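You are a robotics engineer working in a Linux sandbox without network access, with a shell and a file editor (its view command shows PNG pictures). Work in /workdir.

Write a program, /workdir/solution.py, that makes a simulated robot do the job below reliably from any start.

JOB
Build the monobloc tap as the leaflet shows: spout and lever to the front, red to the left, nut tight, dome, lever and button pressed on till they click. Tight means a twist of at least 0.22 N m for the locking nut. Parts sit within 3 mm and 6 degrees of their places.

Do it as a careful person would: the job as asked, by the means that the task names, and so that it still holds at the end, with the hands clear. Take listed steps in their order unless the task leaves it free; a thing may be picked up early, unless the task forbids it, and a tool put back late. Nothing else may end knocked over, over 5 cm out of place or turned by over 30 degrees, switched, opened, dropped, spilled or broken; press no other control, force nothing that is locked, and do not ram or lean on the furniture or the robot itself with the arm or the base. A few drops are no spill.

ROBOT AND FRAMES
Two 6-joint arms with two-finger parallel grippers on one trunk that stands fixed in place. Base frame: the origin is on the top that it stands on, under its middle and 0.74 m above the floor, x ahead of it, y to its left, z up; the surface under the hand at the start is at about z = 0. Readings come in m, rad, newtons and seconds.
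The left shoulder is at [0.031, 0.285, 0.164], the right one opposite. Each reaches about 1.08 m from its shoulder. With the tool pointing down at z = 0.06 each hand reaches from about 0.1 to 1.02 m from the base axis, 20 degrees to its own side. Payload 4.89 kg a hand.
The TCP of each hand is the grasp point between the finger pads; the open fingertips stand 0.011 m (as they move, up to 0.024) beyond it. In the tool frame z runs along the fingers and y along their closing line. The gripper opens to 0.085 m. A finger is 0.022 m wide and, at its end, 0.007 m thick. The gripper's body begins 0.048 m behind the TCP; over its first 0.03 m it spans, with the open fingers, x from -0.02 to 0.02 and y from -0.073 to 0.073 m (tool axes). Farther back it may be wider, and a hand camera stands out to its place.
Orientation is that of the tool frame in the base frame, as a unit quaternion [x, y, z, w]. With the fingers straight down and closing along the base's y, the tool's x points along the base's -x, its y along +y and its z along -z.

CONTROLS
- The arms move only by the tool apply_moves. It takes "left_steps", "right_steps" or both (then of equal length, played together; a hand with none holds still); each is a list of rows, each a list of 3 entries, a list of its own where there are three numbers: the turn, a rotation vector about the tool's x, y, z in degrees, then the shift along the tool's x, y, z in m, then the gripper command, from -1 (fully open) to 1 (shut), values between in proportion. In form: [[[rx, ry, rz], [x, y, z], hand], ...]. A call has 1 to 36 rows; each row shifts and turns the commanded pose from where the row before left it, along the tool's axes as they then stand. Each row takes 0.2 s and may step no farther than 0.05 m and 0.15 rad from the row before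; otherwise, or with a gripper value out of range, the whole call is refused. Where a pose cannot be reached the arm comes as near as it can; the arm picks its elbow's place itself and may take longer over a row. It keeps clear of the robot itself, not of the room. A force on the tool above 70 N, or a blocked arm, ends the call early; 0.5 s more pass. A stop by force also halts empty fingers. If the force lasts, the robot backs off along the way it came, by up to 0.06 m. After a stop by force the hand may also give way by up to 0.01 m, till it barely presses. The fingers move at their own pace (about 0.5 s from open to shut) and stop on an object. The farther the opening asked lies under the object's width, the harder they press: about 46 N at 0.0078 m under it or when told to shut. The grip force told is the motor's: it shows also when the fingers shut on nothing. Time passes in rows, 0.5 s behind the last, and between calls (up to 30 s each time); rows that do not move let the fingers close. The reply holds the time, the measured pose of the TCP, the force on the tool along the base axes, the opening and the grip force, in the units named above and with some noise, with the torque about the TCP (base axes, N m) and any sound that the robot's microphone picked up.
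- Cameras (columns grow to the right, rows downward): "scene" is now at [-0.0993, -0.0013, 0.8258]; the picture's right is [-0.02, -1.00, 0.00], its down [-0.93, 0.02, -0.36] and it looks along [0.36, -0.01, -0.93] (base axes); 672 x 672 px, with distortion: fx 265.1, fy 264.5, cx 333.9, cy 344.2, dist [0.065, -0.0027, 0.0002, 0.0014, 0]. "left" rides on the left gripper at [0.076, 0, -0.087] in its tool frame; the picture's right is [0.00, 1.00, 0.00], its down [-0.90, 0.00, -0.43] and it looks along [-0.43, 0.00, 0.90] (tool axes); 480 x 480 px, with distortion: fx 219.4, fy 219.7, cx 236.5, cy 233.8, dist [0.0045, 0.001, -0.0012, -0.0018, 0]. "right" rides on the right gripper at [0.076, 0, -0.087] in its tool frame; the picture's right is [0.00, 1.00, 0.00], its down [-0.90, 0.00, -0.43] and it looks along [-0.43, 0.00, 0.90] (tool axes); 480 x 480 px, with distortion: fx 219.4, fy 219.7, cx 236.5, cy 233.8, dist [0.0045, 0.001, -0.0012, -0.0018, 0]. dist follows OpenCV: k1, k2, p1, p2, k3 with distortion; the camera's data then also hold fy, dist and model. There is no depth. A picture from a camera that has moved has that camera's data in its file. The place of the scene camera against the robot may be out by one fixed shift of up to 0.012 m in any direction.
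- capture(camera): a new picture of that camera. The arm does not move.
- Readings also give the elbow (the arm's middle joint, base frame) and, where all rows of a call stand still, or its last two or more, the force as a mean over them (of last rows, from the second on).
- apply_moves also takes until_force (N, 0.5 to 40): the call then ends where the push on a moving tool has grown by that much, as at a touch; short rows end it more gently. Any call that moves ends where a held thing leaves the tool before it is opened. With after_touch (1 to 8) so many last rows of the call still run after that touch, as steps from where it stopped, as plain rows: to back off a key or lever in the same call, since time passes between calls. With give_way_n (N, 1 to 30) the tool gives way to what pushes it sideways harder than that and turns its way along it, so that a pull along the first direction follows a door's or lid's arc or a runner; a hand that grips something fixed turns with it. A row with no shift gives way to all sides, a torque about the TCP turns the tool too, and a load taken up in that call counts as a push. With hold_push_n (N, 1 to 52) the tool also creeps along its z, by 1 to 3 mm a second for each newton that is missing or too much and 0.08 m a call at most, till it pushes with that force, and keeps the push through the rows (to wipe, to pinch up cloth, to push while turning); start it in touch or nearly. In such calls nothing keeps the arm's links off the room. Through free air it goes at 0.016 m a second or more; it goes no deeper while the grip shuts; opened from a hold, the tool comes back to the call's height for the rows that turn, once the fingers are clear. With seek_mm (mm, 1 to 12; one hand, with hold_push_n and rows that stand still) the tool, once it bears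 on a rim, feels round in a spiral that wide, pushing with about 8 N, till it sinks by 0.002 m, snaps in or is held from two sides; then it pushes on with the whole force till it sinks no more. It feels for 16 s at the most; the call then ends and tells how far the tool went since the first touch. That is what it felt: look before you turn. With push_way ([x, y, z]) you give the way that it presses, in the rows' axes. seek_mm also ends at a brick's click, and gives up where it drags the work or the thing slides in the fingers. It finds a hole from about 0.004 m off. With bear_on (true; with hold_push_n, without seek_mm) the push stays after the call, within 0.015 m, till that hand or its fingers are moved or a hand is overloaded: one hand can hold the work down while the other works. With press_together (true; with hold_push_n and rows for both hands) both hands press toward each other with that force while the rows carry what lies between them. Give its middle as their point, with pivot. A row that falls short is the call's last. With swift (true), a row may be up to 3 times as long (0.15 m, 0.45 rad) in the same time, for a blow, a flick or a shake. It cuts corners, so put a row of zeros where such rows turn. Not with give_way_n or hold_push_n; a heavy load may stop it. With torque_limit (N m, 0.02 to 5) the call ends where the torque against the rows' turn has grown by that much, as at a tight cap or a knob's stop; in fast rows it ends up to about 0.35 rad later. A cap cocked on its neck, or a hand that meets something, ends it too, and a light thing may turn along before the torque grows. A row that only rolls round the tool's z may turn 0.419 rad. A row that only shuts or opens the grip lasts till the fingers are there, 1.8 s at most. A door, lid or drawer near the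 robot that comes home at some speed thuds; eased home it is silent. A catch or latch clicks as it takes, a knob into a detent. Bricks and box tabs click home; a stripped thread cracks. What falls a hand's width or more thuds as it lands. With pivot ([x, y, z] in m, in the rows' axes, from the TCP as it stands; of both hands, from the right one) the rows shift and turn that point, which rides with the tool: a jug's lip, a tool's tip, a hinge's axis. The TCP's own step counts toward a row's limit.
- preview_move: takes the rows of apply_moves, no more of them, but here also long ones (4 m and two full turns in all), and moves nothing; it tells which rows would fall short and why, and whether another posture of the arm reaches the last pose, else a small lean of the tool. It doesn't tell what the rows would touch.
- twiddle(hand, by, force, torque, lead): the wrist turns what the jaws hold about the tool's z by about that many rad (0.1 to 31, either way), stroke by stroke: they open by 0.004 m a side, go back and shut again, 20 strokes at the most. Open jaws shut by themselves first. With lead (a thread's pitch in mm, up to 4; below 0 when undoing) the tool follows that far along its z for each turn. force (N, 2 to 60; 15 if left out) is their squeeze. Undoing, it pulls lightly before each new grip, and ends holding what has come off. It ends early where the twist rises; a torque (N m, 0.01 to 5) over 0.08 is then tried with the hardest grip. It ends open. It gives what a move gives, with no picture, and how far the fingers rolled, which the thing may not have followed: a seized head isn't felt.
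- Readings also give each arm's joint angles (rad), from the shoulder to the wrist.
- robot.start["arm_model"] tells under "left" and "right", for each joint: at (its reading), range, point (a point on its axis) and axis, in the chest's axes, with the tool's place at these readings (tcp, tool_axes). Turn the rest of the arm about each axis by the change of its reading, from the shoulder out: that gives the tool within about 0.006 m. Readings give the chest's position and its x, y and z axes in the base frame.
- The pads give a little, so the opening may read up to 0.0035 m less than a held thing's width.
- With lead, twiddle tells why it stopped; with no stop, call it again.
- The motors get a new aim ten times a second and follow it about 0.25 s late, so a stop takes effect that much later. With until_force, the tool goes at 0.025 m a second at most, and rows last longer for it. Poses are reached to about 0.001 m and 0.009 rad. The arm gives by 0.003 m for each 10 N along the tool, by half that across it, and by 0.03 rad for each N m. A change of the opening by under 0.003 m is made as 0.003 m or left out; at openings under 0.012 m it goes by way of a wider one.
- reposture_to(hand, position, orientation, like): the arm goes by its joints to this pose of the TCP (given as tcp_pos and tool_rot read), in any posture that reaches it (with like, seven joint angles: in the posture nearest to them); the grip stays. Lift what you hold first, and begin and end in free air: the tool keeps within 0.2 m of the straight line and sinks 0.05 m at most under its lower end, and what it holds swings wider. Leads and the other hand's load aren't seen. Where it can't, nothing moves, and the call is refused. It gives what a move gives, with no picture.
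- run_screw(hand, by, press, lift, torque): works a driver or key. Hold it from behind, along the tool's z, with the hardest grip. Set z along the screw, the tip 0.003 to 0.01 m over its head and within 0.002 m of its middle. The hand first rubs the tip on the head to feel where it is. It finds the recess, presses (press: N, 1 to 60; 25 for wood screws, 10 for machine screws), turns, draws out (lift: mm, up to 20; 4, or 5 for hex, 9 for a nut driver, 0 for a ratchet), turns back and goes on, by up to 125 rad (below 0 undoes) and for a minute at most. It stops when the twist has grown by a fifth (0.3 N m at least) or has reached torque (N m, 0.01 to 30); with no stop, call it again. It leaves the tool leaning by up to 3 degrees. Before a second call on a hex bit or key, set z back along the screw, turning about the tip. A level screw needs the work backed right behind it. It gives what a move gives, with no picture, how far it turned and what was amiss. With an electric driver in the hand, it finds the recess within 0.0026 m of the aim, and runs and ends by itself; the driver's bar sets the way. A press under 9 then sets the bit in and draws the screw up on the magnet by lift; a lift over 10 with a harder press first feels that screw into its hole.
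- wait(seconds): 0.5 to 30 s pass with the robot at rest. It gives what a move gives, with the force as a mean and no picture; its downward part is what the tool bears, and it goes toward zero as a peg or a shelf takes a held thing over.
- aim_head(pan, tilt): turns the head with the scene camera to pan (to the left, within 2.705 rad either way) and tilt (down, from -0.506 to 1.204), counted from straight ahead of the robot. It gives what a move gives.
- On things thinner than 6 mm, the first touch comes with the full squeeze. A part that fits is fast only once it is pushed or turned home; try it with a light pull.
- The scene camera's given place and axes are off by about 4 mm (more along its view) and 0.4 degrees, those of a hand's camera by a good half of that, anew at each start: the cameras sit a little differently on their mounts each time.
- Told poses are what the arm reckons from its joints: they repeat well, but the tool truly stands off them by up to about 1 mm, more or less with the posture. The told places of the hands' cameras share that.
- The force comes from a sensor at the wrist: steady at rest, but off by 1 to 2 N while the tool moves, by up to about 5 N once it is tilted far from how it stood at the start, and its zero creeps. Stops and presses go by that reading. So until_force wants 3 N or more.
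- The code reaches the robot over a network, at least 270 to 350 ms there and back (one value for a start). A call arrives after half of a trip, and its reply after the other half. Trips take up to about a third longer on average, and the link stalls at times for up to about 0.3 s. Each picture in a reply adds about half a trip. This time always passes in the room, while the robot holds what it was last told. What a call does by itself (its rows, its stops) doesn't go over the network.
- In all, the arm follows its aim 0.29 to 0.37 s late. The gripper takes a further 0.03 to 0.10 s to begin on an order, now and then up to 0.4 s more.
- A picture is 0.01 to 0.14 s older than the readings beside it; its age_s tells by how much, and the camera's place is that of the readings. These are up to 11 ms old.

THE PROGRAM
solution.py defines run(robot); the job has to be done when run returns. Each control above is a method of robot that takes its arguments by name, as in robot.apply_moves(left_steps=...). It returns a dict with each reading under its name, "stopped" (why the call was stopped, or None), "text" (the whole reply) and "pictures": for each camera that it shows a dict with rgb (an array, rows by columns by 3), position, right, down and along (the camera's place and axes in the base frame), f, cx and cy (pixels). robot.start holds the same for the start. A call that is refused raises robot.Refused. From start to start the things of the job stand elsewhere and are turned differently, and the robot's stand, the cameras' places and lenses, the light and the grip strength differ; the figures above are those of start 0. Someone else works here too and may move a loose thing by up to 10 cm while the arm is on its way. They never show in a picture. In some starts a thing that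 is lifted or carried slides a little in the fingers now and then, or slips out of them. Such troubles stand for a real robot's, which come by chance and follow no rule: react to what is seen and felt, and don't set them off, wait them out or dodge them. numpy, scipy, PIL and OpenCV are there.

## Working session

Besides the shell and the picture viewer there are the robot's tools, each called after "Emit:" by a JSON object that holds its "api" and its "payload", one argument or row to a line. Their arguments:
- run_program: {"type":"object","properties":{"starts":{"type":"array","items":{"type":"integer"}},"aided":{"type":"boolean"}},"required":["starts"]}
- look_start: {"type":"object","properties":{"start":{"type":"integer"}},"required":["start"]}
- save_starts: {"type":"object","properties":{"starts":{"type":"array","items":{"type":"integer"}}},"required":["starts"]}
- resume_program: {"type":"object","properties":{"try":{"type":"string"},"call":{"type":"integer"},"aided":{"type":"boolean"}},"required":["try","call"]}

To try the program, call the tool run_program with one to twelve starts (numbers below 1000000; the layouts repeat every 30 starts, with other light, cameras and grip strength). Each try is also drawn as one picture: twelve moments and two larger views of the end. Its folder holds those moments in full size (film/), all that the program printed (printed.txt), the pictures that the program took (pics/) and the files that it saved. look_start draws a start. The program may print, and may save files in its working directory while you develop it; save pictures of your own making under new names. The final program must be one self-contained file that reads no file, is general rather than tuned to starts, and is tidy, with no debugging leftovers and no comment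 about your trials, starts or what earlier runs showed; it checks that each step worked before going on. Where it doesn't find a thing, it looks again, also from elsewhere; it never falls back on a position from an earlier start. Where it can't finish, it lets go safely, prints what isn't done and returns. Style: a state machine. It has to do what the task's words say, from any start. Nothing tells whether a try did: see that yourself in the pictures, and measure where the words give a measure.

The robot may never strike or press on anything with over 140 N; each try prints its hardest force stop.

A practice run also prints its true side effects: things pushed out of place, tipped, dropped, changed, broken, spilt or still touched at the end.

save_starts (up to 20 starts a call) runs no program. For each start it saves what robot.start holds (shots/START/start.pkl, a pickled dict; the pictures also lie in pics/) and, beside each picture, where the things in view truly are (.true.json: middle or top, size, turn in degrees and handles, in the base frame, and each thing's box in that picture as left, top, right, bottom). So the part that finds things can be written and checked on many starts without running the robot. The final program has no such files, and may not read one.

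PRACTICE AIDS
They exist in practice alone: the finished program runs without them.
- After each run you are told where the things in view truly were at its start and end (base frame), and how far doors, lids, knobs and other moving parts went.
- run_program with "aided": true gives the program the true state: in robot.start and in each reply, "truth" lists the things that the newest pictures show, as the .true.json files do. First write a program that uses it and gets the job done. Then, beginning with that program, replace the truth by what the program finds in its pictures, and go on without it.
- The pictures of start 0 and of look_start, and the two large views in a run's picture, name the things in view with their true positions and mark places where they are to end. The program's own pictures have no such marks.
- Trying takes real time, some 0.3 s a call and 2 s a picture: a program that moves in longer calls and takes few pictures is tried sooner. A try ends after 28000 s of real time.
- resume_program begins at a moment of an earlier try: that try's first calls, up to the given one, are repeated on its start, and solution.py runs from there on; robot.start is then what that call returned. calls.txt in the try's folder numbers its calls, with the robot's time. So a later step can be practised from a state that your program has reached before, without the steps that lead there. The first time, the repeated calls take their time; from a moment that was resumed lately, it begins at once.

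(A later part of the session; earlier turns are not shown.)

```bash
cd /workdir && sed -n 1,260p src/60_job.py
```

```text
# ---------------------------------------------------------------- the job

SURVEY_SPOTS = ((0.47, 0.24), (0.26, 0.19))
BLOCK_LEEWAY = np.array([10 * MM, 10 * MM, 0, 0, 0, 5 * DEG])
MOUNT_LEEWAY = np.array([2 * MM] * 3 + [0.25 * DEG] * 3)
TROUBLES_A_PART = 8
STEPS_A_PART = 70
NUT_TORQUE = 0.32
PUSHES = (25, 38, 52)


class Job:
    """A state machine: each state is a method that does one step and returns the state to go on with."""

    def __init__(self, robot):
        self.robot, self.bench = robot, Bench()
        left, right = self.hands = [Hand(robot, name, self.bench) for name in ('left', 'right')]
        left.other, right.other = right, left
        self.hand = left
        self.todo = list(PARTS)
        self.plan = self.placed = None
        self.last_seen, self.doubted = np.array([0.3, 0.0, 0.0]), np.zeros(3)
        self.fallen = self.offered = False
        self.troubles = self.steps = 0
        self.survey_views, self.looks = [], []

    def run(self):
        state = self.survey
        while state and self.troubles < TROUBLES_A_PART and self.steps < STEPS_A_PART:
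            self.steps += 1
            try:
                state = state()
            except (Trouble, self.robot.Refused) as trouble:
                print(f'{self.part.name if self.todo else "last check"}: {trouble}')
                self.troubles += 1
                if isinstance(trouble, Lost):
                    self.last_seen, self.fallen = self.hand.pose[:3, 3], True
                state = self.recover
        if state:
            self.give_up()

    # ---- helpers

    @property
    def part(self):
        return self.todo[0]

    @property
    def target(self):
        """Where the part at hand is believed to lie, or None."""
        return min((thing for thing in self.bench.loose if thing.shape is self.part.shape),
                   key=lambda thing: np.linalg.norm(thing.middle - self.last_seen), default=None)

    @property
    def height(self):
        """The height of the held part's origin."""
        return (self.hand.pose @ self.hand.load.pose)[2, 3]

    @property
    def viewing_height(self):
        """The height of the tool from which the part is looked at on the tap."""
        return max(self.bench.tap_top, self.part.snug + min(self.part.shape.high[2], 0.07)) + 0.05

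    def tool_at(self, height):
        """The tool pose that holds the part on the tap's axis at a height."""
        return moved(self.hand.tap, UP * height) @ turn(UP, self.plan.spin) @ inverse(self.hand.load.pose)

    def sits_on_tap(self, thing):
        """Whether the part at hand has gone down the tap as far as it does by itself."""
        return self.bench.on_axis(thing, 5 * MM) and tilt(thing.pose) < 8 * DEG and thing.pose[2, 3] < self.part.snug + 8 * MM

    def use(self, hand):
        """Makes a hand the working one, with the other out of its way."""
        if hand is not self.hand:
            self.hand.park()
            self.hand = hand
        return hand

    def scan(self, views):
        self.bench.scan(views, self.todo, self.part if self.fallen else None)

    def look_at(self, place, range_, unlike=None):
        """A picture of a place by the hand that suits it best, or None."""
        for hand in sorted(self.hands, key=lambda hand: -hand.side * place[1] - 0.15 * (hand is self.hand)):
            pose = look_pose(hand, place, range_, unlike)
            if pose is not None:
                self.use(hand).opening = FULL_OPENING
                hand.go(pose)
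                return hand.look()
        return None

    def look_at_spout(self):
        """Looks which way the fitted spout points, and returns its yaw on the tap."""
        spout = self.bench.spout
        view = self.look_at(spout.middle + 0.04 * UP, 0.24)
        if view is None:
            raise Trouble("the spout can't be seen")
        seat = moved(self.hand.tap, UP * spout.pose[2, 3])
        others = self.bench.besides(spout)
        seen = likeliest(SPOUT, seat @ turn(UP, np.arange(-100, 101, 2) * DEG), [view], others)
        seen = refit(seen, [view], others)
        self.note('spout', view, seen)
        if seen.merit < FOUND:
            raise Trouble("the spout doesn't show on the tap")
        yaw = heading(inverse(seat) @ seen.pose)
        spout.pose = seat @ turn(UP, yaw)
        return yaw

    def swivel(self, start, goal):
        """Takes the fitted spout by its pipe and turns it from one yaw to another."""
        spout, grasps = self.bench.spout, SWIVEL_HOLD.grasps()[0]
        yaws, ways = np.linspace(start, goal, int(abs(goal - start) / (3 * DEG)) + 2), []
        for hand, grasp in itertools.product(self.hands, grasps):
            path = moved(hand.tap, UP * spout.pose[2, 3]) @ turn(UP, yaws) @ grasp
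            posture = Posture(hand.side, path)
            clear = hand.bench_gaps(posture, SWIVEL_HOLD.opening, things=self.bench.besides(spout))
            if hand.body_gaps(posture, SWIVEL_HOLD.opening).min() > 0 and clear.min() > 5 * MM and np.ptp(posture.roll) < np.pi:
                ways.append((taking_costs(hand, SWIVEL_HOLD, spout, path[:1], self.bench.besides(spout))[0] - 0.5 * (hand is self.hand), hand, path))
        cost, hand, path = min(ways, key=lambda way: way[0], default=(np.inf, None, None))
        if cost == np.inf:
            raise Trouble('no hand can swivel the spout')
        self.use(hand).opening = SWIVEL_HOLD.opening
        hand.go(moved(path[0], UP * 0.05))
        hand.settle(moved(path[0], UP * 0.05), MM)
        if hand.feel(-UP * 0.05, 7):
            raise Trouble('the fingers met something beside the spout')
        hand.grip((SWIVEL_HOLD.width - 4) * MM)
        hand.follow(hand.aim @ inverse(path[0]) @ path[1:], until_force=25)
        hand.grip(SWIVEL_HOLD.opening)
        spout.pose = spout.pose @ turn(UP, goal - start)
        hand.slide(UP * 0.08)

    def miss(self, thing, why):
        """Gives up a belief about where the part lies."""
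        self.bench.loose.remove(thing)
        self.bench.ruled_out.append(thing)
        raise Lost(why)

    def let_go(self):
        self.hand.load = None
        self.hand.grip(self.plan.hold.opening)

    def inspect_load(self):
        """Looks how the part sits in the fingers; True if it has slid."""
        hand = self.hand
        view, tool = hand.look(), hand.pose
        held = Thing(hand.load.shape, tool @ hand.load.pose)

        def change(thing):
            return thing.middle - held.middle, np.linalg.norm(rotation_between(held.pose, thing.pose))

        def worth(thing):
            offset, angle = change(thing)
            return thing.merit - 2 * np.linalg.norm(offset) - 0.08 * angle

        near = fit(held, [view], IN_FINGERS, reach=3, axes=tool[:3, :3])
        pads = tool @ shift(z=tip_reach(hand.width) - self.plan.hold.depth * MM)
        seen = max([replace(near, merit=score(near, [view])), *search_in_hand(held, view, pads)], key=worth)
        offset, angle = change(seen)
        across = np.linalg.norm(np.cross(offset, unit(held.middle - view.eye)))
        slid = seen.merit > FOUND and (across > 1.6 * MM or np.linalg.norm(offset) > 4 * MM or angle > 3.5 * DEG)
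        self.note('inspect', view, held, seen, slid)
        if slid:
            hand.load = Thing(held.shape, inverse(tool) @ seen.pose)
        return slid

    def note(self, *a):
        pass

    # ---- states: getting to know the bench

    def survey(self):
        """Looks over the bench with both hands and finds the things that stand on it."""
        for hand in self.hands:
            hand.park()
        self.survey_views = []
        for hand in self.hands:
            self.use(hand)
            for x, y in SURVEY_SPOTS:
                hand.go(moved(HAND_DOWN, [x + 0.015 * self.troubles, hand.side * (y - 0.04 * self.troubles), 0.31]))
                self.survey_views.append((hand, hand.look()))
        if not self.bench.find_fixtures([view for _, view in self.survey_views]):
            raise Trouble("the tap's body doesn't show")
        return self.calibrate

    def calibrate(self):
        """Views the tap's body from three sides with each hand, to fix its place and the camera's seat on that hand."""
        for hand in self.hands[::-1]:
            self.use(hand)
            block, views = self.bench.fixtures[0], []
            for yaw in hand.easy_yaw + np.array([-80, 80, 0]) * hand.side * DEG:
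                hand.go(moved(turn(UP, yaw) @ HAND_DOWN, block.pose[:3, 3] + 0.2 * UP))
                views.append(hand.look())
            for reach in (8, 4, 2):
                block = fit(block, views, BLOCK_LEEWAY, reach=reach, mount_leeway=MOUNT_LEEWAY)
            self.note('calibrated', block, edge_score(block, views))
            if edge_score(block, views) < 0.45:
                raise Trouble("the tap's body isn't seen clearly")
            hand.mount, hand.tap = inverse(views[0].told) @ views[0].pose, block.pose
            self.bench.fixtures[0] = block
        for hand, view in self.survey_views:
            view.pose = view.told @ hand.mount
        views = [view for _, view in self.survey_views]
        self.scan(views)
        self.bench.orient_rest(views)
        self.troubles = 0
        return self.approach

    def locate(self):
        """Looks for the part, beginning where it was last seen, and makes sure of it from two sides."""
        spots = np.column_stack(combinations((0.14, 0.32, 0.5), (-0.48, -0.24, 0, 0.24, 0.48), [0.0]))
        spots, self.looks = sorted(spots, key=lambda spot: np.linalg.norm(spot - self.last_seen)), []
        for spot in (self.last_seen * [1, 1, 0], *spots):
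            view = self.look_at(spot, 0.32 + 0.01 * self.troubles)
            if view:
                self.scan([view])
            if self.target:
                place = self.target.middle
                first = self.look_at(place, 0.25) or view
                second = first and self.look_at(place, 0.25, unit(place - first.eye))
                self.scan([view for view in (first, second) if view])
                if self.target and self.target.merit > FOUND + 0.03:
                    self.fallen = False
                    return self.adopt if self.sits_on_tap(self.target) else self.approach
                self.bench.loose = [thing for thing in self.bench.loose if thing is not self.target]
        self.fallen, self.bench.ruled_out = True, []
        raise Trouble("it doesn't show anywhere")

    # ---- states: handling a part

    def approach(self):
        """Brings a hand over the part and looks whether it still lies there; looks that keep differing are pooled."""
        if not self.target:
            return self.locate
        self.last_seen = self.target.middle
        if self.bench.spout and self.last_seen[2] < 0.1 and room_beside(self.target, self.bench.spout) < 0.03:
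            return self.uncover
        plan = self.plan = choose_plan(self.hands, self.part, self.target)
        if plan is None:
            self.bench.loose.remove(self.target)
            self.fallen = True
            raise Trouble('no hand can take it where it lies')
        pick = self.target.pose @ plan.grasp
        self.use(plan.hand).opening = plan.hold.opening
        self.hand.go(moved(pick, UP * LOOK_HEIGHT))
        self.looks.append(self.hand.look())
        self.scan(self.looks[-2:] if len(self.looks) > 3 else self.looks[-1:])
        if not self.target:
            return self.locate
        now = self.target.pose @ plan.grasp
        if distance(pick, now) > 0.006 or np.linalg.norm(rotation_between(pick, now)) > 12 * DEG:
            return self.approach
        if taking_costs(self.hand, plan.hold, self.target, now[None], self.bench.besides(self.target))[0] == np.inf:
            return self.approach
        return self.take

    def uncover(self):
        """Swivels the fitted spout away from over the part."""
        start = self.look_at_spout()
        seat = self.bench.spout.pose @ turn(UP, -start)
```

```bash
cd /workdir && sed -n 261,502p src/60_job.py
```

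```text
        def worth(yaw):
            spout = Thing(SPOUT, seat @ turn(UP, yaw))
            return (10 * min(room_beside(self.target, spout), 0.07) - 0.01 * abs(yaw)
                    + sum(min(room_beside(thing, spout), 0.04) for thing in self.bench.loose))

        self.swivel(start, max(np.arange(-75, 76, 15) * DEG, key=worth))
        return self.approach

    def take(self):
        """Comes down round the part, looks once more, grips it and lifts it."""
        hand, plan, before = self.hand, self.plan, self.target
        others, self.looks = self.bench.besides(before), []
        hand.settle(moved(before.pose @ plan.grasp, UP * LOOK_HEIGHT), 2 * MM)
        if hand.feel(-UP * (LOOK_HEIGHT - MM), 7):
            self.miss(before, 'the fingers met something on the way down')
        view = hand.look()
        thing = refit(before, [view], others, reach=6)
        self.note('take', before, thing, view)
        if edge_score(thing, [view], others) < 0.27 or np.linalg.norm(thing.middle - before.middle) > 6 * MM:
            if share_in_view(before, view, others) > 0.4 and np.linalg.norm(before.middle - self.doubted) > 4 * MM:
                self.doubted = before.middle
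                hand.slide(UP * LOOK_HEIGHT)
                return self.approach
            thing = before
        pick = thing.pose @ plan.grasp
        hand.settle(pick)
        if not hand.close_on(plan.hold):
            self.miss(before, "the fingers didn't close on it")
        off_centre = (inverse(hand.pose) @ pick)[:3, 3] * [1, 0, 1]
        hand.load = Thing(thing.shape, moved(inverse(plan.grasp), off_centre))
        self.bench.loose.remove(before)
        self.offered = False
        hand.slide(UP * (0.02 + self.bench.on_axis(thing, 0.02) * max(self.bench.tap_top - self.height, 0)), 0.01)
        return self.set_down if plan.spin is None else self.bring

    def set_down(self):
        """Sets the part down on a free spot, as upright as the hand can, to take it anew from there."""
        hand, part, hold = self.hand, self.part, self.plan.hold
        for _ in range(3):
            for rest in (*part.rests, AS_IT_IS):
                if rest == AS_IT_IS and not self.offered and taking_over(hand, part, hold, inverse(hand.load.pose)):
                    return self.hand_over
                pose = set_down_pose(hand, part, hold, inverse(hand.load.pose), rest, hand.pose[:3, 3] * [1, 1, 0])
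                if pose is not None and hand.route(moved(pose, UP * 0.02)) is not None:
                    break
            else:
                raise Trouble('there is no free spot for it')
            hand.go(moved(pose, UP * 0.02))
            if not self.inspect_load():
                break
        hand.feel(-UP * 0.022, 4)
        self.last_seen, self.fallen = carry(hand.pose, hand.load.middle), rest > 0 or self.troubles > 0
        self.let_go()
        hand.slide(UP * LOOK_HEIGHT)
        self.scan([hand.look()])
        return self.locate if self.fallen else self.approach

    def hand_over(self):
        """Holds out a part that is upside down, for the other hand to take it from its top."""
        giver, taker = self.hand, self.hand.other
        self.offered = True
        giver.go(giver.ready)
        for _ in range(3):
            grasp = inverse(giver.load.pose)
            plan = taking_over(giver, self.part, self.plan.hold, grasp)
            meeting = plan and meeting_pose(giver, grasp, plan)
            if meeting is None:
                raise Trouble("the hands can't meet")
            if giver.route(meeting @ grasp) is None:
                giver.go(giver.ready)
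            giver.go(meeting @ grasp)
            if not self.inspect_load():
                break
        pick = giver.pose @ giver.load.pose @ plan.grasp
        taker.opening = plan.hold.opening
        try:
            with taker.minding(giver):
                taker.go(taker.ready)
                taker.go(pick @ shift(z=-STANDOFF))
            taker.settle(pick @ shift(z=-STANDOFF))
            if taker.feel(STANDOFF * pick[:3, 2], 6):
                raise Trouble('the hands met each other')
            taker.settle(pick)
            if not taker.close_on(plan.hold):
                raise Trouble("the other hand didn't close on it")
            self.let_go()
            self.hand, self.plan, taker.load = taker, plan, Thing(self.part.shape, inverse(plan.grasp))
        finally:
            self.hand.other.withdraw()
            self.hand.go(self.hand.ready)
        return self.set_down

    def bring(self):
        """Carries the part over the tap and lines it up with the axis, as it now sits in the fingers."""
        hand, hover = self.hand, self.bench.tap_top + 0.02
        for _ in range(3):
            if np.pi - tilt(self.tool_at(hover)) > 15 * DEG:
                return self.set_down
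            hand.go(self.tool_at(hover))
            if not self.inspect_load():
                break
        hand.settle(self.tool_at(hover))
        hand.sounds = ''
        return self.insert

    def insert(self):
        """Lowers the part onto the tap, feeling for the way where it meets a rim, and lets it go."""
        hand, part = self.hand, self.part
        touched = hand.feel(UP * (part.snug - (0 if part.slides_on else 5 * MM) - self.height), 5)
        self.note('felt', touched, self.height)
        if touched and self.height > part.snug + 2 * MM:
            hand.follow([hand.aim] * 3, hold_push_n=8, seek_mm=5, push_way=(-hand.pose[2, :3]).tolist())
            self.note('sought', self.height)
        if self.height > part.snug + (0.03 if part.slides_on else 7 * MM):
            hand.slide(UP * (self.bench.tap_top + 0.02 - self.height))
            self.troubles += 1
            return self.bring if self.troubles % 3 else self.set_down
        self.placed = Thing(part.shape, hand.pose @ hand.load.pose)
        self.let_go()
        hand.slide(UP * (self.viewing_height - hand.pose[2, 3]))
        return self.examine

    def adopt(self):
        """Brings a hand over a part that has dropped onto the tap by itself."""
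        self.placed = self.target
        self.bench.loose.remove(self.placed)
        self.hand.go(moved(self.hand.tap, UP * self.viewing_height) @ turn(UP, self.hand.easy_yaw) @ HAND_DOWN)
        self.hand.sounds = ''
        return self.examine

    def examine(self):
        """Looks whether the part has gone down the tap and faces the right way."""
        hand, part = self.hand, self.part
        hand.grip(FULL_OPENING)
        views, solid = [hand.look()], self.bench.fixtures + self.bench.built
        upright = hand.tap @ turn(UP, heading(inverse(hand.tap) @ self.placed.pose))
        heights = np.arange(part.seat, self.bench.tap_top + 2 * MM, 1.5 * MM)
        seen = likeliest(part.shape, moved(upright, np.outer(heights, UP)), views, solid)
        seen = turned_best(refit(seen, views, solid), views, solid)
        seen = self.placed = right_side_up(seen, views, solid) if self.troubles and not part.slides_on else seen
        self.note('examine', views[0], seen, seen.pose[2, 3])
        if seen.merit < FOUND:
            raise Lost("it doesn't show on the tap")
        askew = part.keyed and part.shape is not SPOUT and abs(heading(inverse(hand.tap) @ seen.pose)) > 3.5 * DEG
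        if askew or not self.sits_on_tap(seen):
            return self.take_off
        return self.screw if part.screws else self.press if part.crown else self.next_part

    def take_off(self):
        """Counts a part that sits wrongly on the tap as loose again."""
        print(f'{self.part.name}: it sits wrongly and is taken off again')
        self.troubles += 1
        self.bench.loose.append(self.placed)
        self.last_seen = self.placed.middle
        return self.approach

    def twiddle(self, by, **options):
        """Turns the nut between the fingers; True if it came tight."""
        hand = self.hand
        hand.read(self.robot.twiddle(hand=hand.name, by=by, force=25, lead=np.copysign(1.5, by), **options))
        hand.aim = hand.pose
        self.note('twiddled', hand.stop)
        return 'torque asked' in hand.stop

    def screw(self):
        """Takes the nut by its flats and turns it down till it is tight."""
        hand, part, hold = self.hand, self.part, self.part.holds[0]
        grasps = moved(hand.tap, UP * part.snug) @ turn(UP, heading(inverse(hand.tap) @ self.placed.pose)) @ hold.grasps()[0]
        pose = grasps[np.linalg.norm(rotation_between(hand.pose, grasps), axis=1).argmin()]
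        hand.opening = hold.opening
        hand.settle(moved(pose, UP * 0.03), 2 * MM)
        if hand.feel(-UP * 0.03, 7):
            raise Lost('the fingers met something on the way down')
        hand.settle(pose)
        tight = any(self.twiddle(24, torque=NUT_TORQUE) for _ in range(3))
        hand.grip(hold.opening)
        hand.slide(UP * 0.035)
        return self.press if tight else self.take_off

    def press(self):
        """Feels with the fingertips how deep the part sits, and presses it home if it is one that clicks."""
        hand, part = self.hand, self.part
        upright = hand.tap @ turn(UP, heading(inverse(hand.tap) @ hand.pose @ HAND_DOWN)) @ HAND_DOWN
        reach = part.crown + tip_reach(part.press_opening)
        hand.grip(part.press_opening)
        hand.settle(moved(upright, UP * (part.snug + 0.012 + reach)))
        touched = hand.feel(UP * (part.seat + reach - 5 * MM - hand.pose[2, 3]), 5)
        proud = hand.pose[2, 3] - reach - part.seat
        self.note('touched', touched, proud)
        for push in PUSHES:
            if part.clicks and touched and proud < 5 * MM and not hand.heard_click:
                hand.follow([hand.aim] * 8, hold_push_n=push)
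                self.note('pressed', push, hand.pose[2, 3] - reach - part.seat, hand.sounds)
        hand.slide(UP * 0.04)
        if not touched:
            raise Lost("it isn't on the tap")
        home = hand.heard_click if part.clicks else proud < 2 * MM
        return self.next_part if home else self.take_off

    def next_part(self):
        seat = moved(self.hand.tap, UP * self.part.seat)
        self.bench.built.append(Thing(self.part.shape, seat @ turn(UP, heading(inverse(seat) @ self.placed.pose))))
        self.todo.pop(0)
        self.troubles = self.steps = 0
        self.fallen, self.bench.ruled_out = False, []
        return self.approach if self.todo else self.align

    def align(self):
        """Turns the spout to the front, unless it points there."""
        yaw = self.look_at_spout()
        if abs(yaw) < 1.5 * DEG:
            return self.finish
        self.swivel(yaw, 0)
        self.troubles += 1
        return self.align

    # ---- states: ending and getting out of trouble

    def recover(self):
        """Gets the hand clear after a trouble and takes the step up again."""
        hand = self.hand
        if not all(hand.tap is not None for hand in self.hands):
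            return self.survey
        hand.slide(UP * max(0.24 - hand.pose[2, 3], 0.001))
        return self.set_down if hand.load else self.locate if self.todo else self.align

    def finish(self):
        self.hand.park()
        print('The tap is built.')

    def give_up(self):
        """Sets down what is held, gets the hand clear and tells what is left."""
        for step in (self.recover, self.set_down, self.hand.park):
            with contextlib.suppress(Trouble, self.robot.Refused):
                if self.hand.load or step != self.set_down:
                    step()
        print('Not done: ' + (', '.join(part.name for part in self.todo) or 'turning the spout to the front'))


def run(robot):
    Job(robot).run()
```

```bash
cd /workdir; cat dv.py; cat dev/spy.py dev/slip.py; cat lg.py sm.py
```

```text
import json,glob,os,pickle,time,sys
from core import *
from mont import mont
exec(open("/workdir/dev/collect.py").read().split("def look_pose")[0])
def loadpic(f):
    f=f.replace('.png',''); d=json.load(open(f+'.json')); d['rgb']=cv2.imread(f+'.png')[...,::-1]; return d
def loadrun(run):
    """list of (label, cam, picture dict, width)"""
    fs=[f for f in sorted(glob.glob(run+'/pics/*.png')) if '/000_' not in f]
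    src=run+'/log.txt' if os.path.exists(run+'/log.txt') else run+'/printed.txt'
    L=[l.split() for l in open(src) if l.startswith('PIC')]
    assert len(fs)==len(L),(len(fs),len(L))
    return [(l[1],l[2],loadpic(f),float(l[3]) if l[2]!='scene' else None) for f,l in zip(fs,L)]
def crop(v,thing,size=300,pad=1.25,draw=True,others=(),half=None):
    c=v.pixels(thing.middle); h=half or pad*thing.shape.radius/np.linalg.norm(thing.middle-v.eye)*v.focus[0]; k=size/2/h
    M=np.array([[k,0,size/2-k*c[0]],[0,k,size/2-k*c[1]]])
    im=cv2.warpAffine(np.clip(v.rgb*(0.6+0.4*v.clear[...,None])*1.15,0,255)[...,::-1].astype(np.uint8),M,(size,size),flags=cv2.INTER_CUBIC)
    if draw:
        p,_,_=v.outline(thing,others)
        if len(p):
            for q in v.pixels(carry(thing.pose,p))@M[:,:2].T+M[:,2]: cv2.circle(im,(int(q[0]*16),int(q[1]*16)),14,(255,0,255),-1,cv2.LINE_AA,4)
    return im
FLAT=np.array([0.01,0.01,0,0,0,0.1]); MOUNT=np.array([2*MM]*3+[0.25*DEG]*3)
def calib(run,block=None):
    block=block or BLOCK
    P=loadrun(run); tap=np.array([float(x) for x in [l for l in open(run+'/log.txt' if os.path.exists(run+'/log.txt') else run+'/printed.txt') if l.startswith('TAP')][0][4:].strip('[] \n').split()]); out={}
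    for cam in('left','right'):
        V=[View(p,opening=w) for l,c,p,w in P if l=='block' and c==cam]
        b=Thing(block,frame(origin=tap))
        b=max([fit(Thing(block,moved(b.pose,[dx,dy,0])),V,FLAT,reach=10) for dx in(-.008,.008) for dy in (-.008,.008)],key=lambda t:edge_score(t,V))
        b=fit(b,V,FLAT,reach=5,mount_leeway=MOUNT); b=fit(b,V,FLAT,reach=2,mount_leeway=MOUNT)
        out[cam]=(inverse(V[0].told)@V[0].pose,b,V)
    return P,out
def closeups(D,name):
    """(run, truth, [views])"""
    for run,d in D.items():
        for t in d['things']:
            if t['name']!=name: continue
            V=[View(p,d['mount'][c],w) for l,c,p,w in d['P'] if l==name.replace(' ','_')]
            c=np.array(t['centre']); V=[v for v in V if np.linalg.norm(v.pixels(c)-[240,180])<80]
            if V: yield run,t,V
def objs(d):
    out=[('block',Thing(BLOCK,d['block']))]+[(k,Thing(SH[k],p)) for k,p in d['objs'][1:]]
    return out+[(t['name'],Thing(SH[t['name']],tpose(t))) for t in d['things'] if t['name'] in('leaflet','mixer tap carton')]
def views(d,pred=lambda l:True):
    return [(l,View(p,d['mount'].get(c,np.eye(4)),w)) for l,c,p,w in d['P'] if pred(l)]
SH['block']=BLOCK
class Ev:
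    """events of a spied run"""
    def __init__(s,run):
        s.run='/workdir/runs/'+run; s.ev=pickle.load(open(s.run+'/events.pkl','rb'))
        s.files=sorted([f for f in glob.glob(s.run+'/pics/*.png') if '/000_' not in f],key=lambda f:int(os.path.basename(f).split('_')[0]))
    def un(s,x):
        if isinstance(x,tuple) and x and isinstance(x[0],str) and x[0]=='thing': return Thing(SH[x[1]],x[2],x[3],x[4])
        if isinstance(x,tuple) and x and isinstance(x[0],str) and x[0]=='view':
            v=View(loadpic(s.files[x[1]-1]),opening=x[3]); v.pose=x[2]; v.n=x[1]; v.op=x[3]; return v
        if isinstance(x,list): return [s.un(y) for y in x]
        return x
    def get(s,label,pics=None):
        for l,part,pic,a,bench,pose,mount,truth in s.ev:
            if l==label and pic<=len(s.files) and (pics is None or pic in pics):
                yield dict(part=part,pic=pic,a=s.un(a),bench=s.un(bench),pose=pose,mount=mount,truth=truth)
def trues(e,shape): return [t for t in e['truth'] if SH.get(t['name']) is shape]
def takeview(E_,e,op):
    if len(e['a'])>2: return e['a'][2]
    p=loadpic(E_.files[e['pic']-1]); v=View(p,e['mount'],op); v.n=e['pic']; return v
def truething(e,shape,near,like=None):
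    t=min(trues(e,shape),key=lambda t:np.linalg.norm(np.array(t['centre'])-near),default=None); return t
class FakeRobot:
    def __init__(s,st): s.start=st
    def preview_move(s,**k): return {}
def fakejob(e,side):
    """a Job in the state of an event"""
    job=Job(FakeRobot(pickle.load(open('/workdir/shots/0/start.pkl','rb'))))
    B=e['bench']; job.bench.fixtures=[o for o in B if o.shape in(BLOCK,LEAFLET,CARTON,REST)]
    n=[p.name for p in PARTS].index(e['part']); rest=[o for o in B if o not in job.bench.fixtures]
    job.bench.built,job.bench.loose,job.todo=rest[:n],rest[n:],PARTS[n:]
    for h in job.hands:
        h.tap=B[0].pose; h.rest=h.aim=h.pose=moved(HAND_DOWN,[0.36,h.side*0.56,0.36])
    job.hand=job.hands[side!='l']; job.hand.aim=job.hand.pose=e['pose']; job.hand.mount=e['mount']
    return job
import builtins as _b, time as _t, pickle as _pk, traceback as _tb
_SH={'chrome base ring':BASE_RING,'bearing ring':BEARING_RING,'swivel spout':SPOUT,'tap cartridge':CARTRIDGE,'locking nut':NUT,'chrome dome':DOME,'tap lever':LEVER,'red and blue button':BUTTON,'spout rest':REST,'mixer tap carton':CARTON,'leaflet':LEAFLET,'block':BLOCK}
_NM={v:k for k,v in _SH.items()}
_CAP=750
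_log=open('log.txt','w'); _ev=[]; _st={'n':0,'pic':0,'t':0,'truth':[]}
def _w(*a): _b.print(*a,file=_log,flush=True)
def print(*a): _b.print('[%d]'%_st['n'],*a); _w('PRINT',*a)
def _f(x):
    if isinstance(x,Thing): return '%s(%s y%.1f t%.1f m%.2f%s)'%(_NM[x.shape].split()[-1] if x.shape is not BASE_RING else 'base',' '.join('%.1f'%v for v in x.middle/MM),heading(x.pose)/DEG,tilt(x.pose)/DEG,x.merit,'' if x.level else ' L')
    if isinstance(x,View): return 'pic%d'%x.n
    if isinstance(x,(float,np.floating)): return '%.4f'%x
    if isinstance(x,np.ndarray) and x.ndim==1: return '['+' '.join('%.4f'%v for v in x)+']'
    if isinstance(x,(list,tuple)): return '['+' '.join(map(_f,x))+']'
    return str(x)
def _p(x):
    if isinstance(x,Thing): return ('thing',_NM[x.shape],x.pose,x.level,x.merit)
    if isinstance(x,View): return ('view',x.n,x.pose,x.op)
    if isinstance(x,(list,tuple)): return [_p(y) for y in x]
    return x
def _truth(shape): return ' '.join('TRUE(%s y%.0f t%.0f)'%(' '.join('%.0f'%(v/MM) for v in t['centre']),wrap(t['yaw']+90,360),t.get('tilt',0)) for t in _st['truth'] if _SH.get(t['name']) is shape)
class _Spy:
    def __init__(s,r): s.r=r; s.start=r.start; s.Refused=r.Refused
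    def __getattr__(s,k):
        def call(**kw):
            _st['n']+=1
            if _st['n']>_CAP: raise SystemError('call cap')
            try: o=getattr(s.r,k)(**kw)
            except s.Refused as e: _w('  #%d %s REFUSED %s'%(_st['n'],k,e)); raise
            if k=='capture':
                _st['pic']+=1
                if 'truth' in o: _st['truth']=o['truth']
            elif k!='preview_move':
                h=kw.get('hand') or ('left' if 'left_steps' in kw else 'right'); rows=kw.get(h+'_steps',[])
                _w('  #%d t%.0f %s %s%d %s -> %s F%s T%s w%.1f %s %s'%(_st['n'],o['time_s'],'' if k=='apply_moves' else k,h[0],len(rows),{a:b for a,b in kw.items() if 'steps' not in a and a not in('hand','push_way')} or '',
                   ' '.join('%.1f'%(v/MM) for v in o[h+'_tcp_pos']),np.round(o[h+'_force'],1).tolist(),np.round(o[h+'_wrist_torque'],2).tolist(),o[h+'_gripper_width']/MM,o.get('heard') or '',(o.get('stopped') or '')[:90]))
            return o
        return call
def _note(self,label,*a):
    _w(label.upper(),*map(_f,a),_truth(self.part.shape) if self.todo else '')
    _ev.append((label,self.part.name if self.todo else '',_st['pic'],_p(a),_p(list(self.bench)),self.hand.pose,self.hand.mount,_st['truth']))
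    _pk.dump(_ev,open('events.pkl','wb'))
Job.note=_note
_look=Hand.look
def _lk(self):
    v=_look(self); v.n=_st['pic']; v.op=self.width; return v
Hand.look=_lk
_scan=Job.scan
def _sc(self,views):
    t=_t.process_time(); _scan(self,views); self.note('scan',views,self.bench.loose,round(_t.process_time()-t,1))
Job.scan=_sc
def _wrap(name):
    f=getattr(Job,name)
    def g(self):
        _w('== %s %s #%d cpu%.0f'%(name,self.part.name if self.todo else '',_st['n'],_t.process_time())); return f(self)
    setattr(Job,name,g)
for _n in 'survey calibrate locate approach take set_down bring insert screw examine press recover finish give_up align uncover adopt take_off hand_over'.split():
    if hasattr(Job,_n): _wrap(_n)
def run(robot):
    try: Job(_Spy(robot)).run()
    except Exception: _w(_tb.format_exc()); raise
# practice only: lets each part go once somewhere on its usual way, to exercise the recovery
_CAP=1100
_bring=Job.bring; _dropped=set()
def _slipping(self):
    h=self.hand
    if self.part.name in _dropped: return _bring(self)
    _dropped.add(self.part.name)
    rng=np.random.default_rng(int(abs(self.robot.start['left_tcp_pos'][0]*1e6+self.robot.start['pictures']['scene']['f']*1e3))+len(_dropped))
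    path=h.route(self.tool_at(self.bench.tap_top+0.02))
    if path is None: return _bring(self)
    k=int(rng.integers(1,len(path)+1)); h.follow(path[:k]); h.load=None; h.grip(min(h.width+.012,.085))
    _w('DROPPED',self.part.name,'%d/%d'%(k,len(path)),_f(h.pose[:3,3]))
    raise Lost('let go on purpose')
Job.bring=_slipping
import sys,re
# lg.py run from_call to_call [-v]: compact log
f,a,b=sys.argv[1],int(sys.argv[2]),int(sys.argv[3]); v='-v' in sys.argv; n=0
for l in open('runs/%s/log.txt'%f):
    m=re.search(r'#(\d+)',l[:60])
    if m: n=int(m.group(1))
    if n>b: break
    if n<a: continue
    if l.startswith('  #'):
        if not v and not re.search(r'stopped|snap|REFUSED|twiddle|hold_push|thud|click|crack',l): continue
        l=re.sub(r'stopped in row (\d+) \(\w+ hand\): ',r'STOP\1 ',l); l=re.sub(r'the force on the tool changed.*','force',l); l=re.sub(r' T\[.*?\]','',l) if '-t' not in sys.argv else l
    if l.startswith('SCAN'):
        if '-s' not in sys.argv: continue
    print(l.rstrip()[:420 if l.startswith('SCAN') else 200])
import sys,re
# sm.py run from to: states, takes, sets, prints only
f,a,b=sys.argv[1],int(sys.argv[2]),int(sys.argv[3]); n=0; st=cur=""
for l in open('runs/%s/log.txt'%f):
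    m=re.search(r'#(\d+)',l[:60])
    if m: n=int(m.group(1))
    if n>b: break
    if n<a: continue
    if l.startswith('=='): st=l.split()[1]; cur=' '.join(l.split('#')[0].split()[2:]); continue
    if l.startswith('SCAN'):
        key={'ring':'base' if cur.startswith('base') else 'ring'}.get(cur.split()[-1] if cur else '',cur.split()[-1] if cur else '')
        if st=='approach' and '-a' not in sys.argv: continue
        print('#%d %s'%(n,st),re.match(r'SCAN (\[.*?\])',l).group(1),*re.findall(key+r'\(.*?\)',l),*re.findall(r'TRUE\(.*?\)',l))
    elif l.startswith('TAKE'): print('#%d TAKE'%n,*re.findall(r'\w+\(.*?\)',l)[1:])
    elif l.startswith('INSPECT'):
        T=re.findall(r'\w+\(.*?\)',l); print('#%d %s'%(n,st),l.split()[1],T[0],*([T[1],'SLID'] if ' True' in l else []),*T[2:])
    elif re.match('PRINT|DROP|EXAM|Trace',l) or 'thud' in l or 'blocked' in l: print('#%d'%n,l.strip()[:170])
```

```bash
cd /workdir && ls runs/027_start13 && grep -n -i "70\|stopped" runs/027_start13/printed.txt | head; cat runs/027_start13/printed.txt | tail -20
```

```text
calls.txt
events.pkl
film
film.png
log.txt
pics
printed.txt
solution.py
12:[559] button: the right arm was stopped: stopped in row 1 (right hand): the force on the tool passed its limit at 70 N (the readings are from after the stop); the commanded pose is now the measured one
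[42] base ring: let go on purpose
[76] lower bearing ring: let go on purpose
[143] spout: let go on purpose
[168] spout: it slipped out of the fingers
[188] spout: it slipped out of the fingers
[295] upper bearing ring: let go on purpose
[331] cartridge: it slipped out of the fingers
[369] locking nut: let go on purpose
[385] locking nut: it slipped out of the fingers
[464] dome: let go on purpose
[505] lever: let go on purpose
[559] button: the right arm was stopped: stopped in row 1 (right hand): the force on the tool passed its limit at 70 N (the readings are from after the stop); the commanded pose is now the measured one
[578] button: let go on purpose
[620] The tap is built.
```

```bash
cd /workdir && python3 lg.py 027_start13 545 580 -v -s | cut -c1-260
```

```text
  #545 t1315  r1  -> 370.3 -360.0 49.6 F[0.6, 0.5, -0.5] w17.6
INSPECT pic150 button(369.2 -359.9 24.7 y-30.3 t0.1 m0.00) button(369.5 -359.8 23.8 y-30.1 t0.8 m0.47) False TRUE(369 -361 26 y-30 t4)
  #547 t1318  r5 {'until_force': 4} -> 370.4 -360.2 28.3 F[0.8, 0.3, 0.3] w17.6  STOP5 force
  #548 t1320  r2  -> 370.4 -360.2 28.2 F[0.7, 0.4, -0.5] w31.7
  #549 t1322  r5  -> 370.8 -360.0 139.0 F[0.8, 0.2, -0.9] w31.7
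SCAN [pic151] [button(368.9 -360.0 4.5 y-28.3 t0.0 m0.54)] 0.3000 TRUE(369 -361 5 y-30 t0)
== approach button #550 cpu250
  #551 t1325  r5  -> 369.3 -360.5 135.9 F[0.3, 0.1, 0.5] w31.7
SCAN [pic152] [button(368.7 -359.7 4.5 y-29.8 t0.0 m0.61)] 0.0000 TRUE(369 -361 5 y-30 t0)
== take button #552 cpu250
  #553 t1326  r1  -> 369.6 -359.6 136.1 F[0.0, 0.1, 0.0] w31.7
  #554 t1332  r22 {'until_force': 7} -> 369.3 -359.6 26.4 F[0.0, -0.3, 0.5] w31.7
TAKE button(368.7 -359.7 4.5 y-29.8 t0.0 m0.61) button(368.9 -359.9 4.5 y-30.1 t0.0 m0.41) pic153 TRUE(369 -361 5 y-30 t0)
  #556 t1334  r1  -> 369.2 -359.6 25.2 F[-0.2, 0.0, 0.5] w31.7
  #557 t1335  r1  -> 369.2 -359.6 25.2 F[-0.2, 0.1, 0.3] w31.7
  #558 t1336  r1  -> 369.3 -359.7 26.2 F[-0.2, 0.2, 0.7] w31.7
  #559 t1337  r2  -> 369.4 -359.8 26.5 F[0.0, -0.3, 1.8] w17.6  STOP1 the force on the tool passed its limit at 70 N (the reading
PRINT button: the right arm was stopped: stopped in row 1 (right hand): the force on the tool passed its limit at 70 N (the readings are from after the stop); the commanded pose is now the measured on
== recover button #559 cpu250
  #560 t1340  r9  -> 368.8 -359.4 240.0 F[-0.2, 0.1, -0.4] w17.6
== locate button #560 cpu250
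  #561 t1341  r2  -> 305.8 -359.4 211.7 F[0.0, -0.1, 0.8] w85.1 thud
SCAN [pic154] [button(371.1 -506.4 4.5 y117.7 t0.0 m0.48)] 0.4000
  #563 t1344  r5  -> 344.6 -491.7 144.0 F[-0.3, 0.0, 0.4] w85.1
  #565 t1347  r4  -> 465.0 -561.0 147.8 F[-0.1, 0.8, -0.2] w85.1
SCAN [pic155 pic156] [button(372.0 -506.4 4.6 y122.2 t0.0 m0.56)] 0.1000
== approach button #566 cpu251
  #567 t1353  r22  -> 371.6 -505.9 135.6 F[0.1, -0.1, 0.1] w31.7
SCAN [pic157] [button(372.1 -506.5 4.6 y123.2 t0.0 m0.49)] 0.1000
== take button #568 cpu252
  #569 t1355  r1  -> 371.7 -506.0 135.7 F[0.2, -0.1, 0.0] w31.7
  #570 t1360  r22 {'until_force': 7} -> 372.4 -506.6 26.2 F[0.0, 0.2, 0.5] w31.7
TAKE button(372.1 -506.5 4.6 y123.2 t0.0 m0.49) button(372.3 -507.0 4.6 y121.5 t0.0 m0.26) pic158
  #572 t1362  r1  -> 372.5 -506.6 26.4 F[-0.2, 0.4, 0.4] w31.7
  #573 t1363  r1  -> 372.4 -507.4 25.2 F[-0.1, 0.0, 0.5] w31.7
  #574 t1364  r1  -> 372.4 -507.3 25.3 F[0.1, 0.0, 0.4] w31.7
  #575 t1366  r2  -> 372.2 -506.6 26.6 F[-0.2, -0.1, 0.6] w18.0
  #576 t1367  r3  -> 371.9 -507.0 46.0 F[0.0, -0.1, -0.1] w18.0
  #577 t1372  r19  -> 377.4 -238.2 151.7 F[-0.1, -0.5, -0.1] w18.0
  #578 t1374  r2  -> 377.4 -238.4 151.7 F[-0.3, -0.3, 0.0] w29.7
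DROPPED button 19/32 [0.3774 -0.2384 0.1517]
PRINT button: let go on purpose
== recover button #578 cpu252
  #579 t1375  r4  -> 376.9 -238.4 239.8 F[-0.2, 0.0, -0.2] w29.7 thud
== locate button #579 cpu252
  #580 t1378  r3  -> 466.8 -183.1 220.4 F[0.1, -0.1, 0.5] w85.1
SCAN [pic159] [button(432.8 -255.1 4.5 y110.0 t0.0 m0.52)] 2.3000 TRUE(432 -252 14 y109 t0)
```

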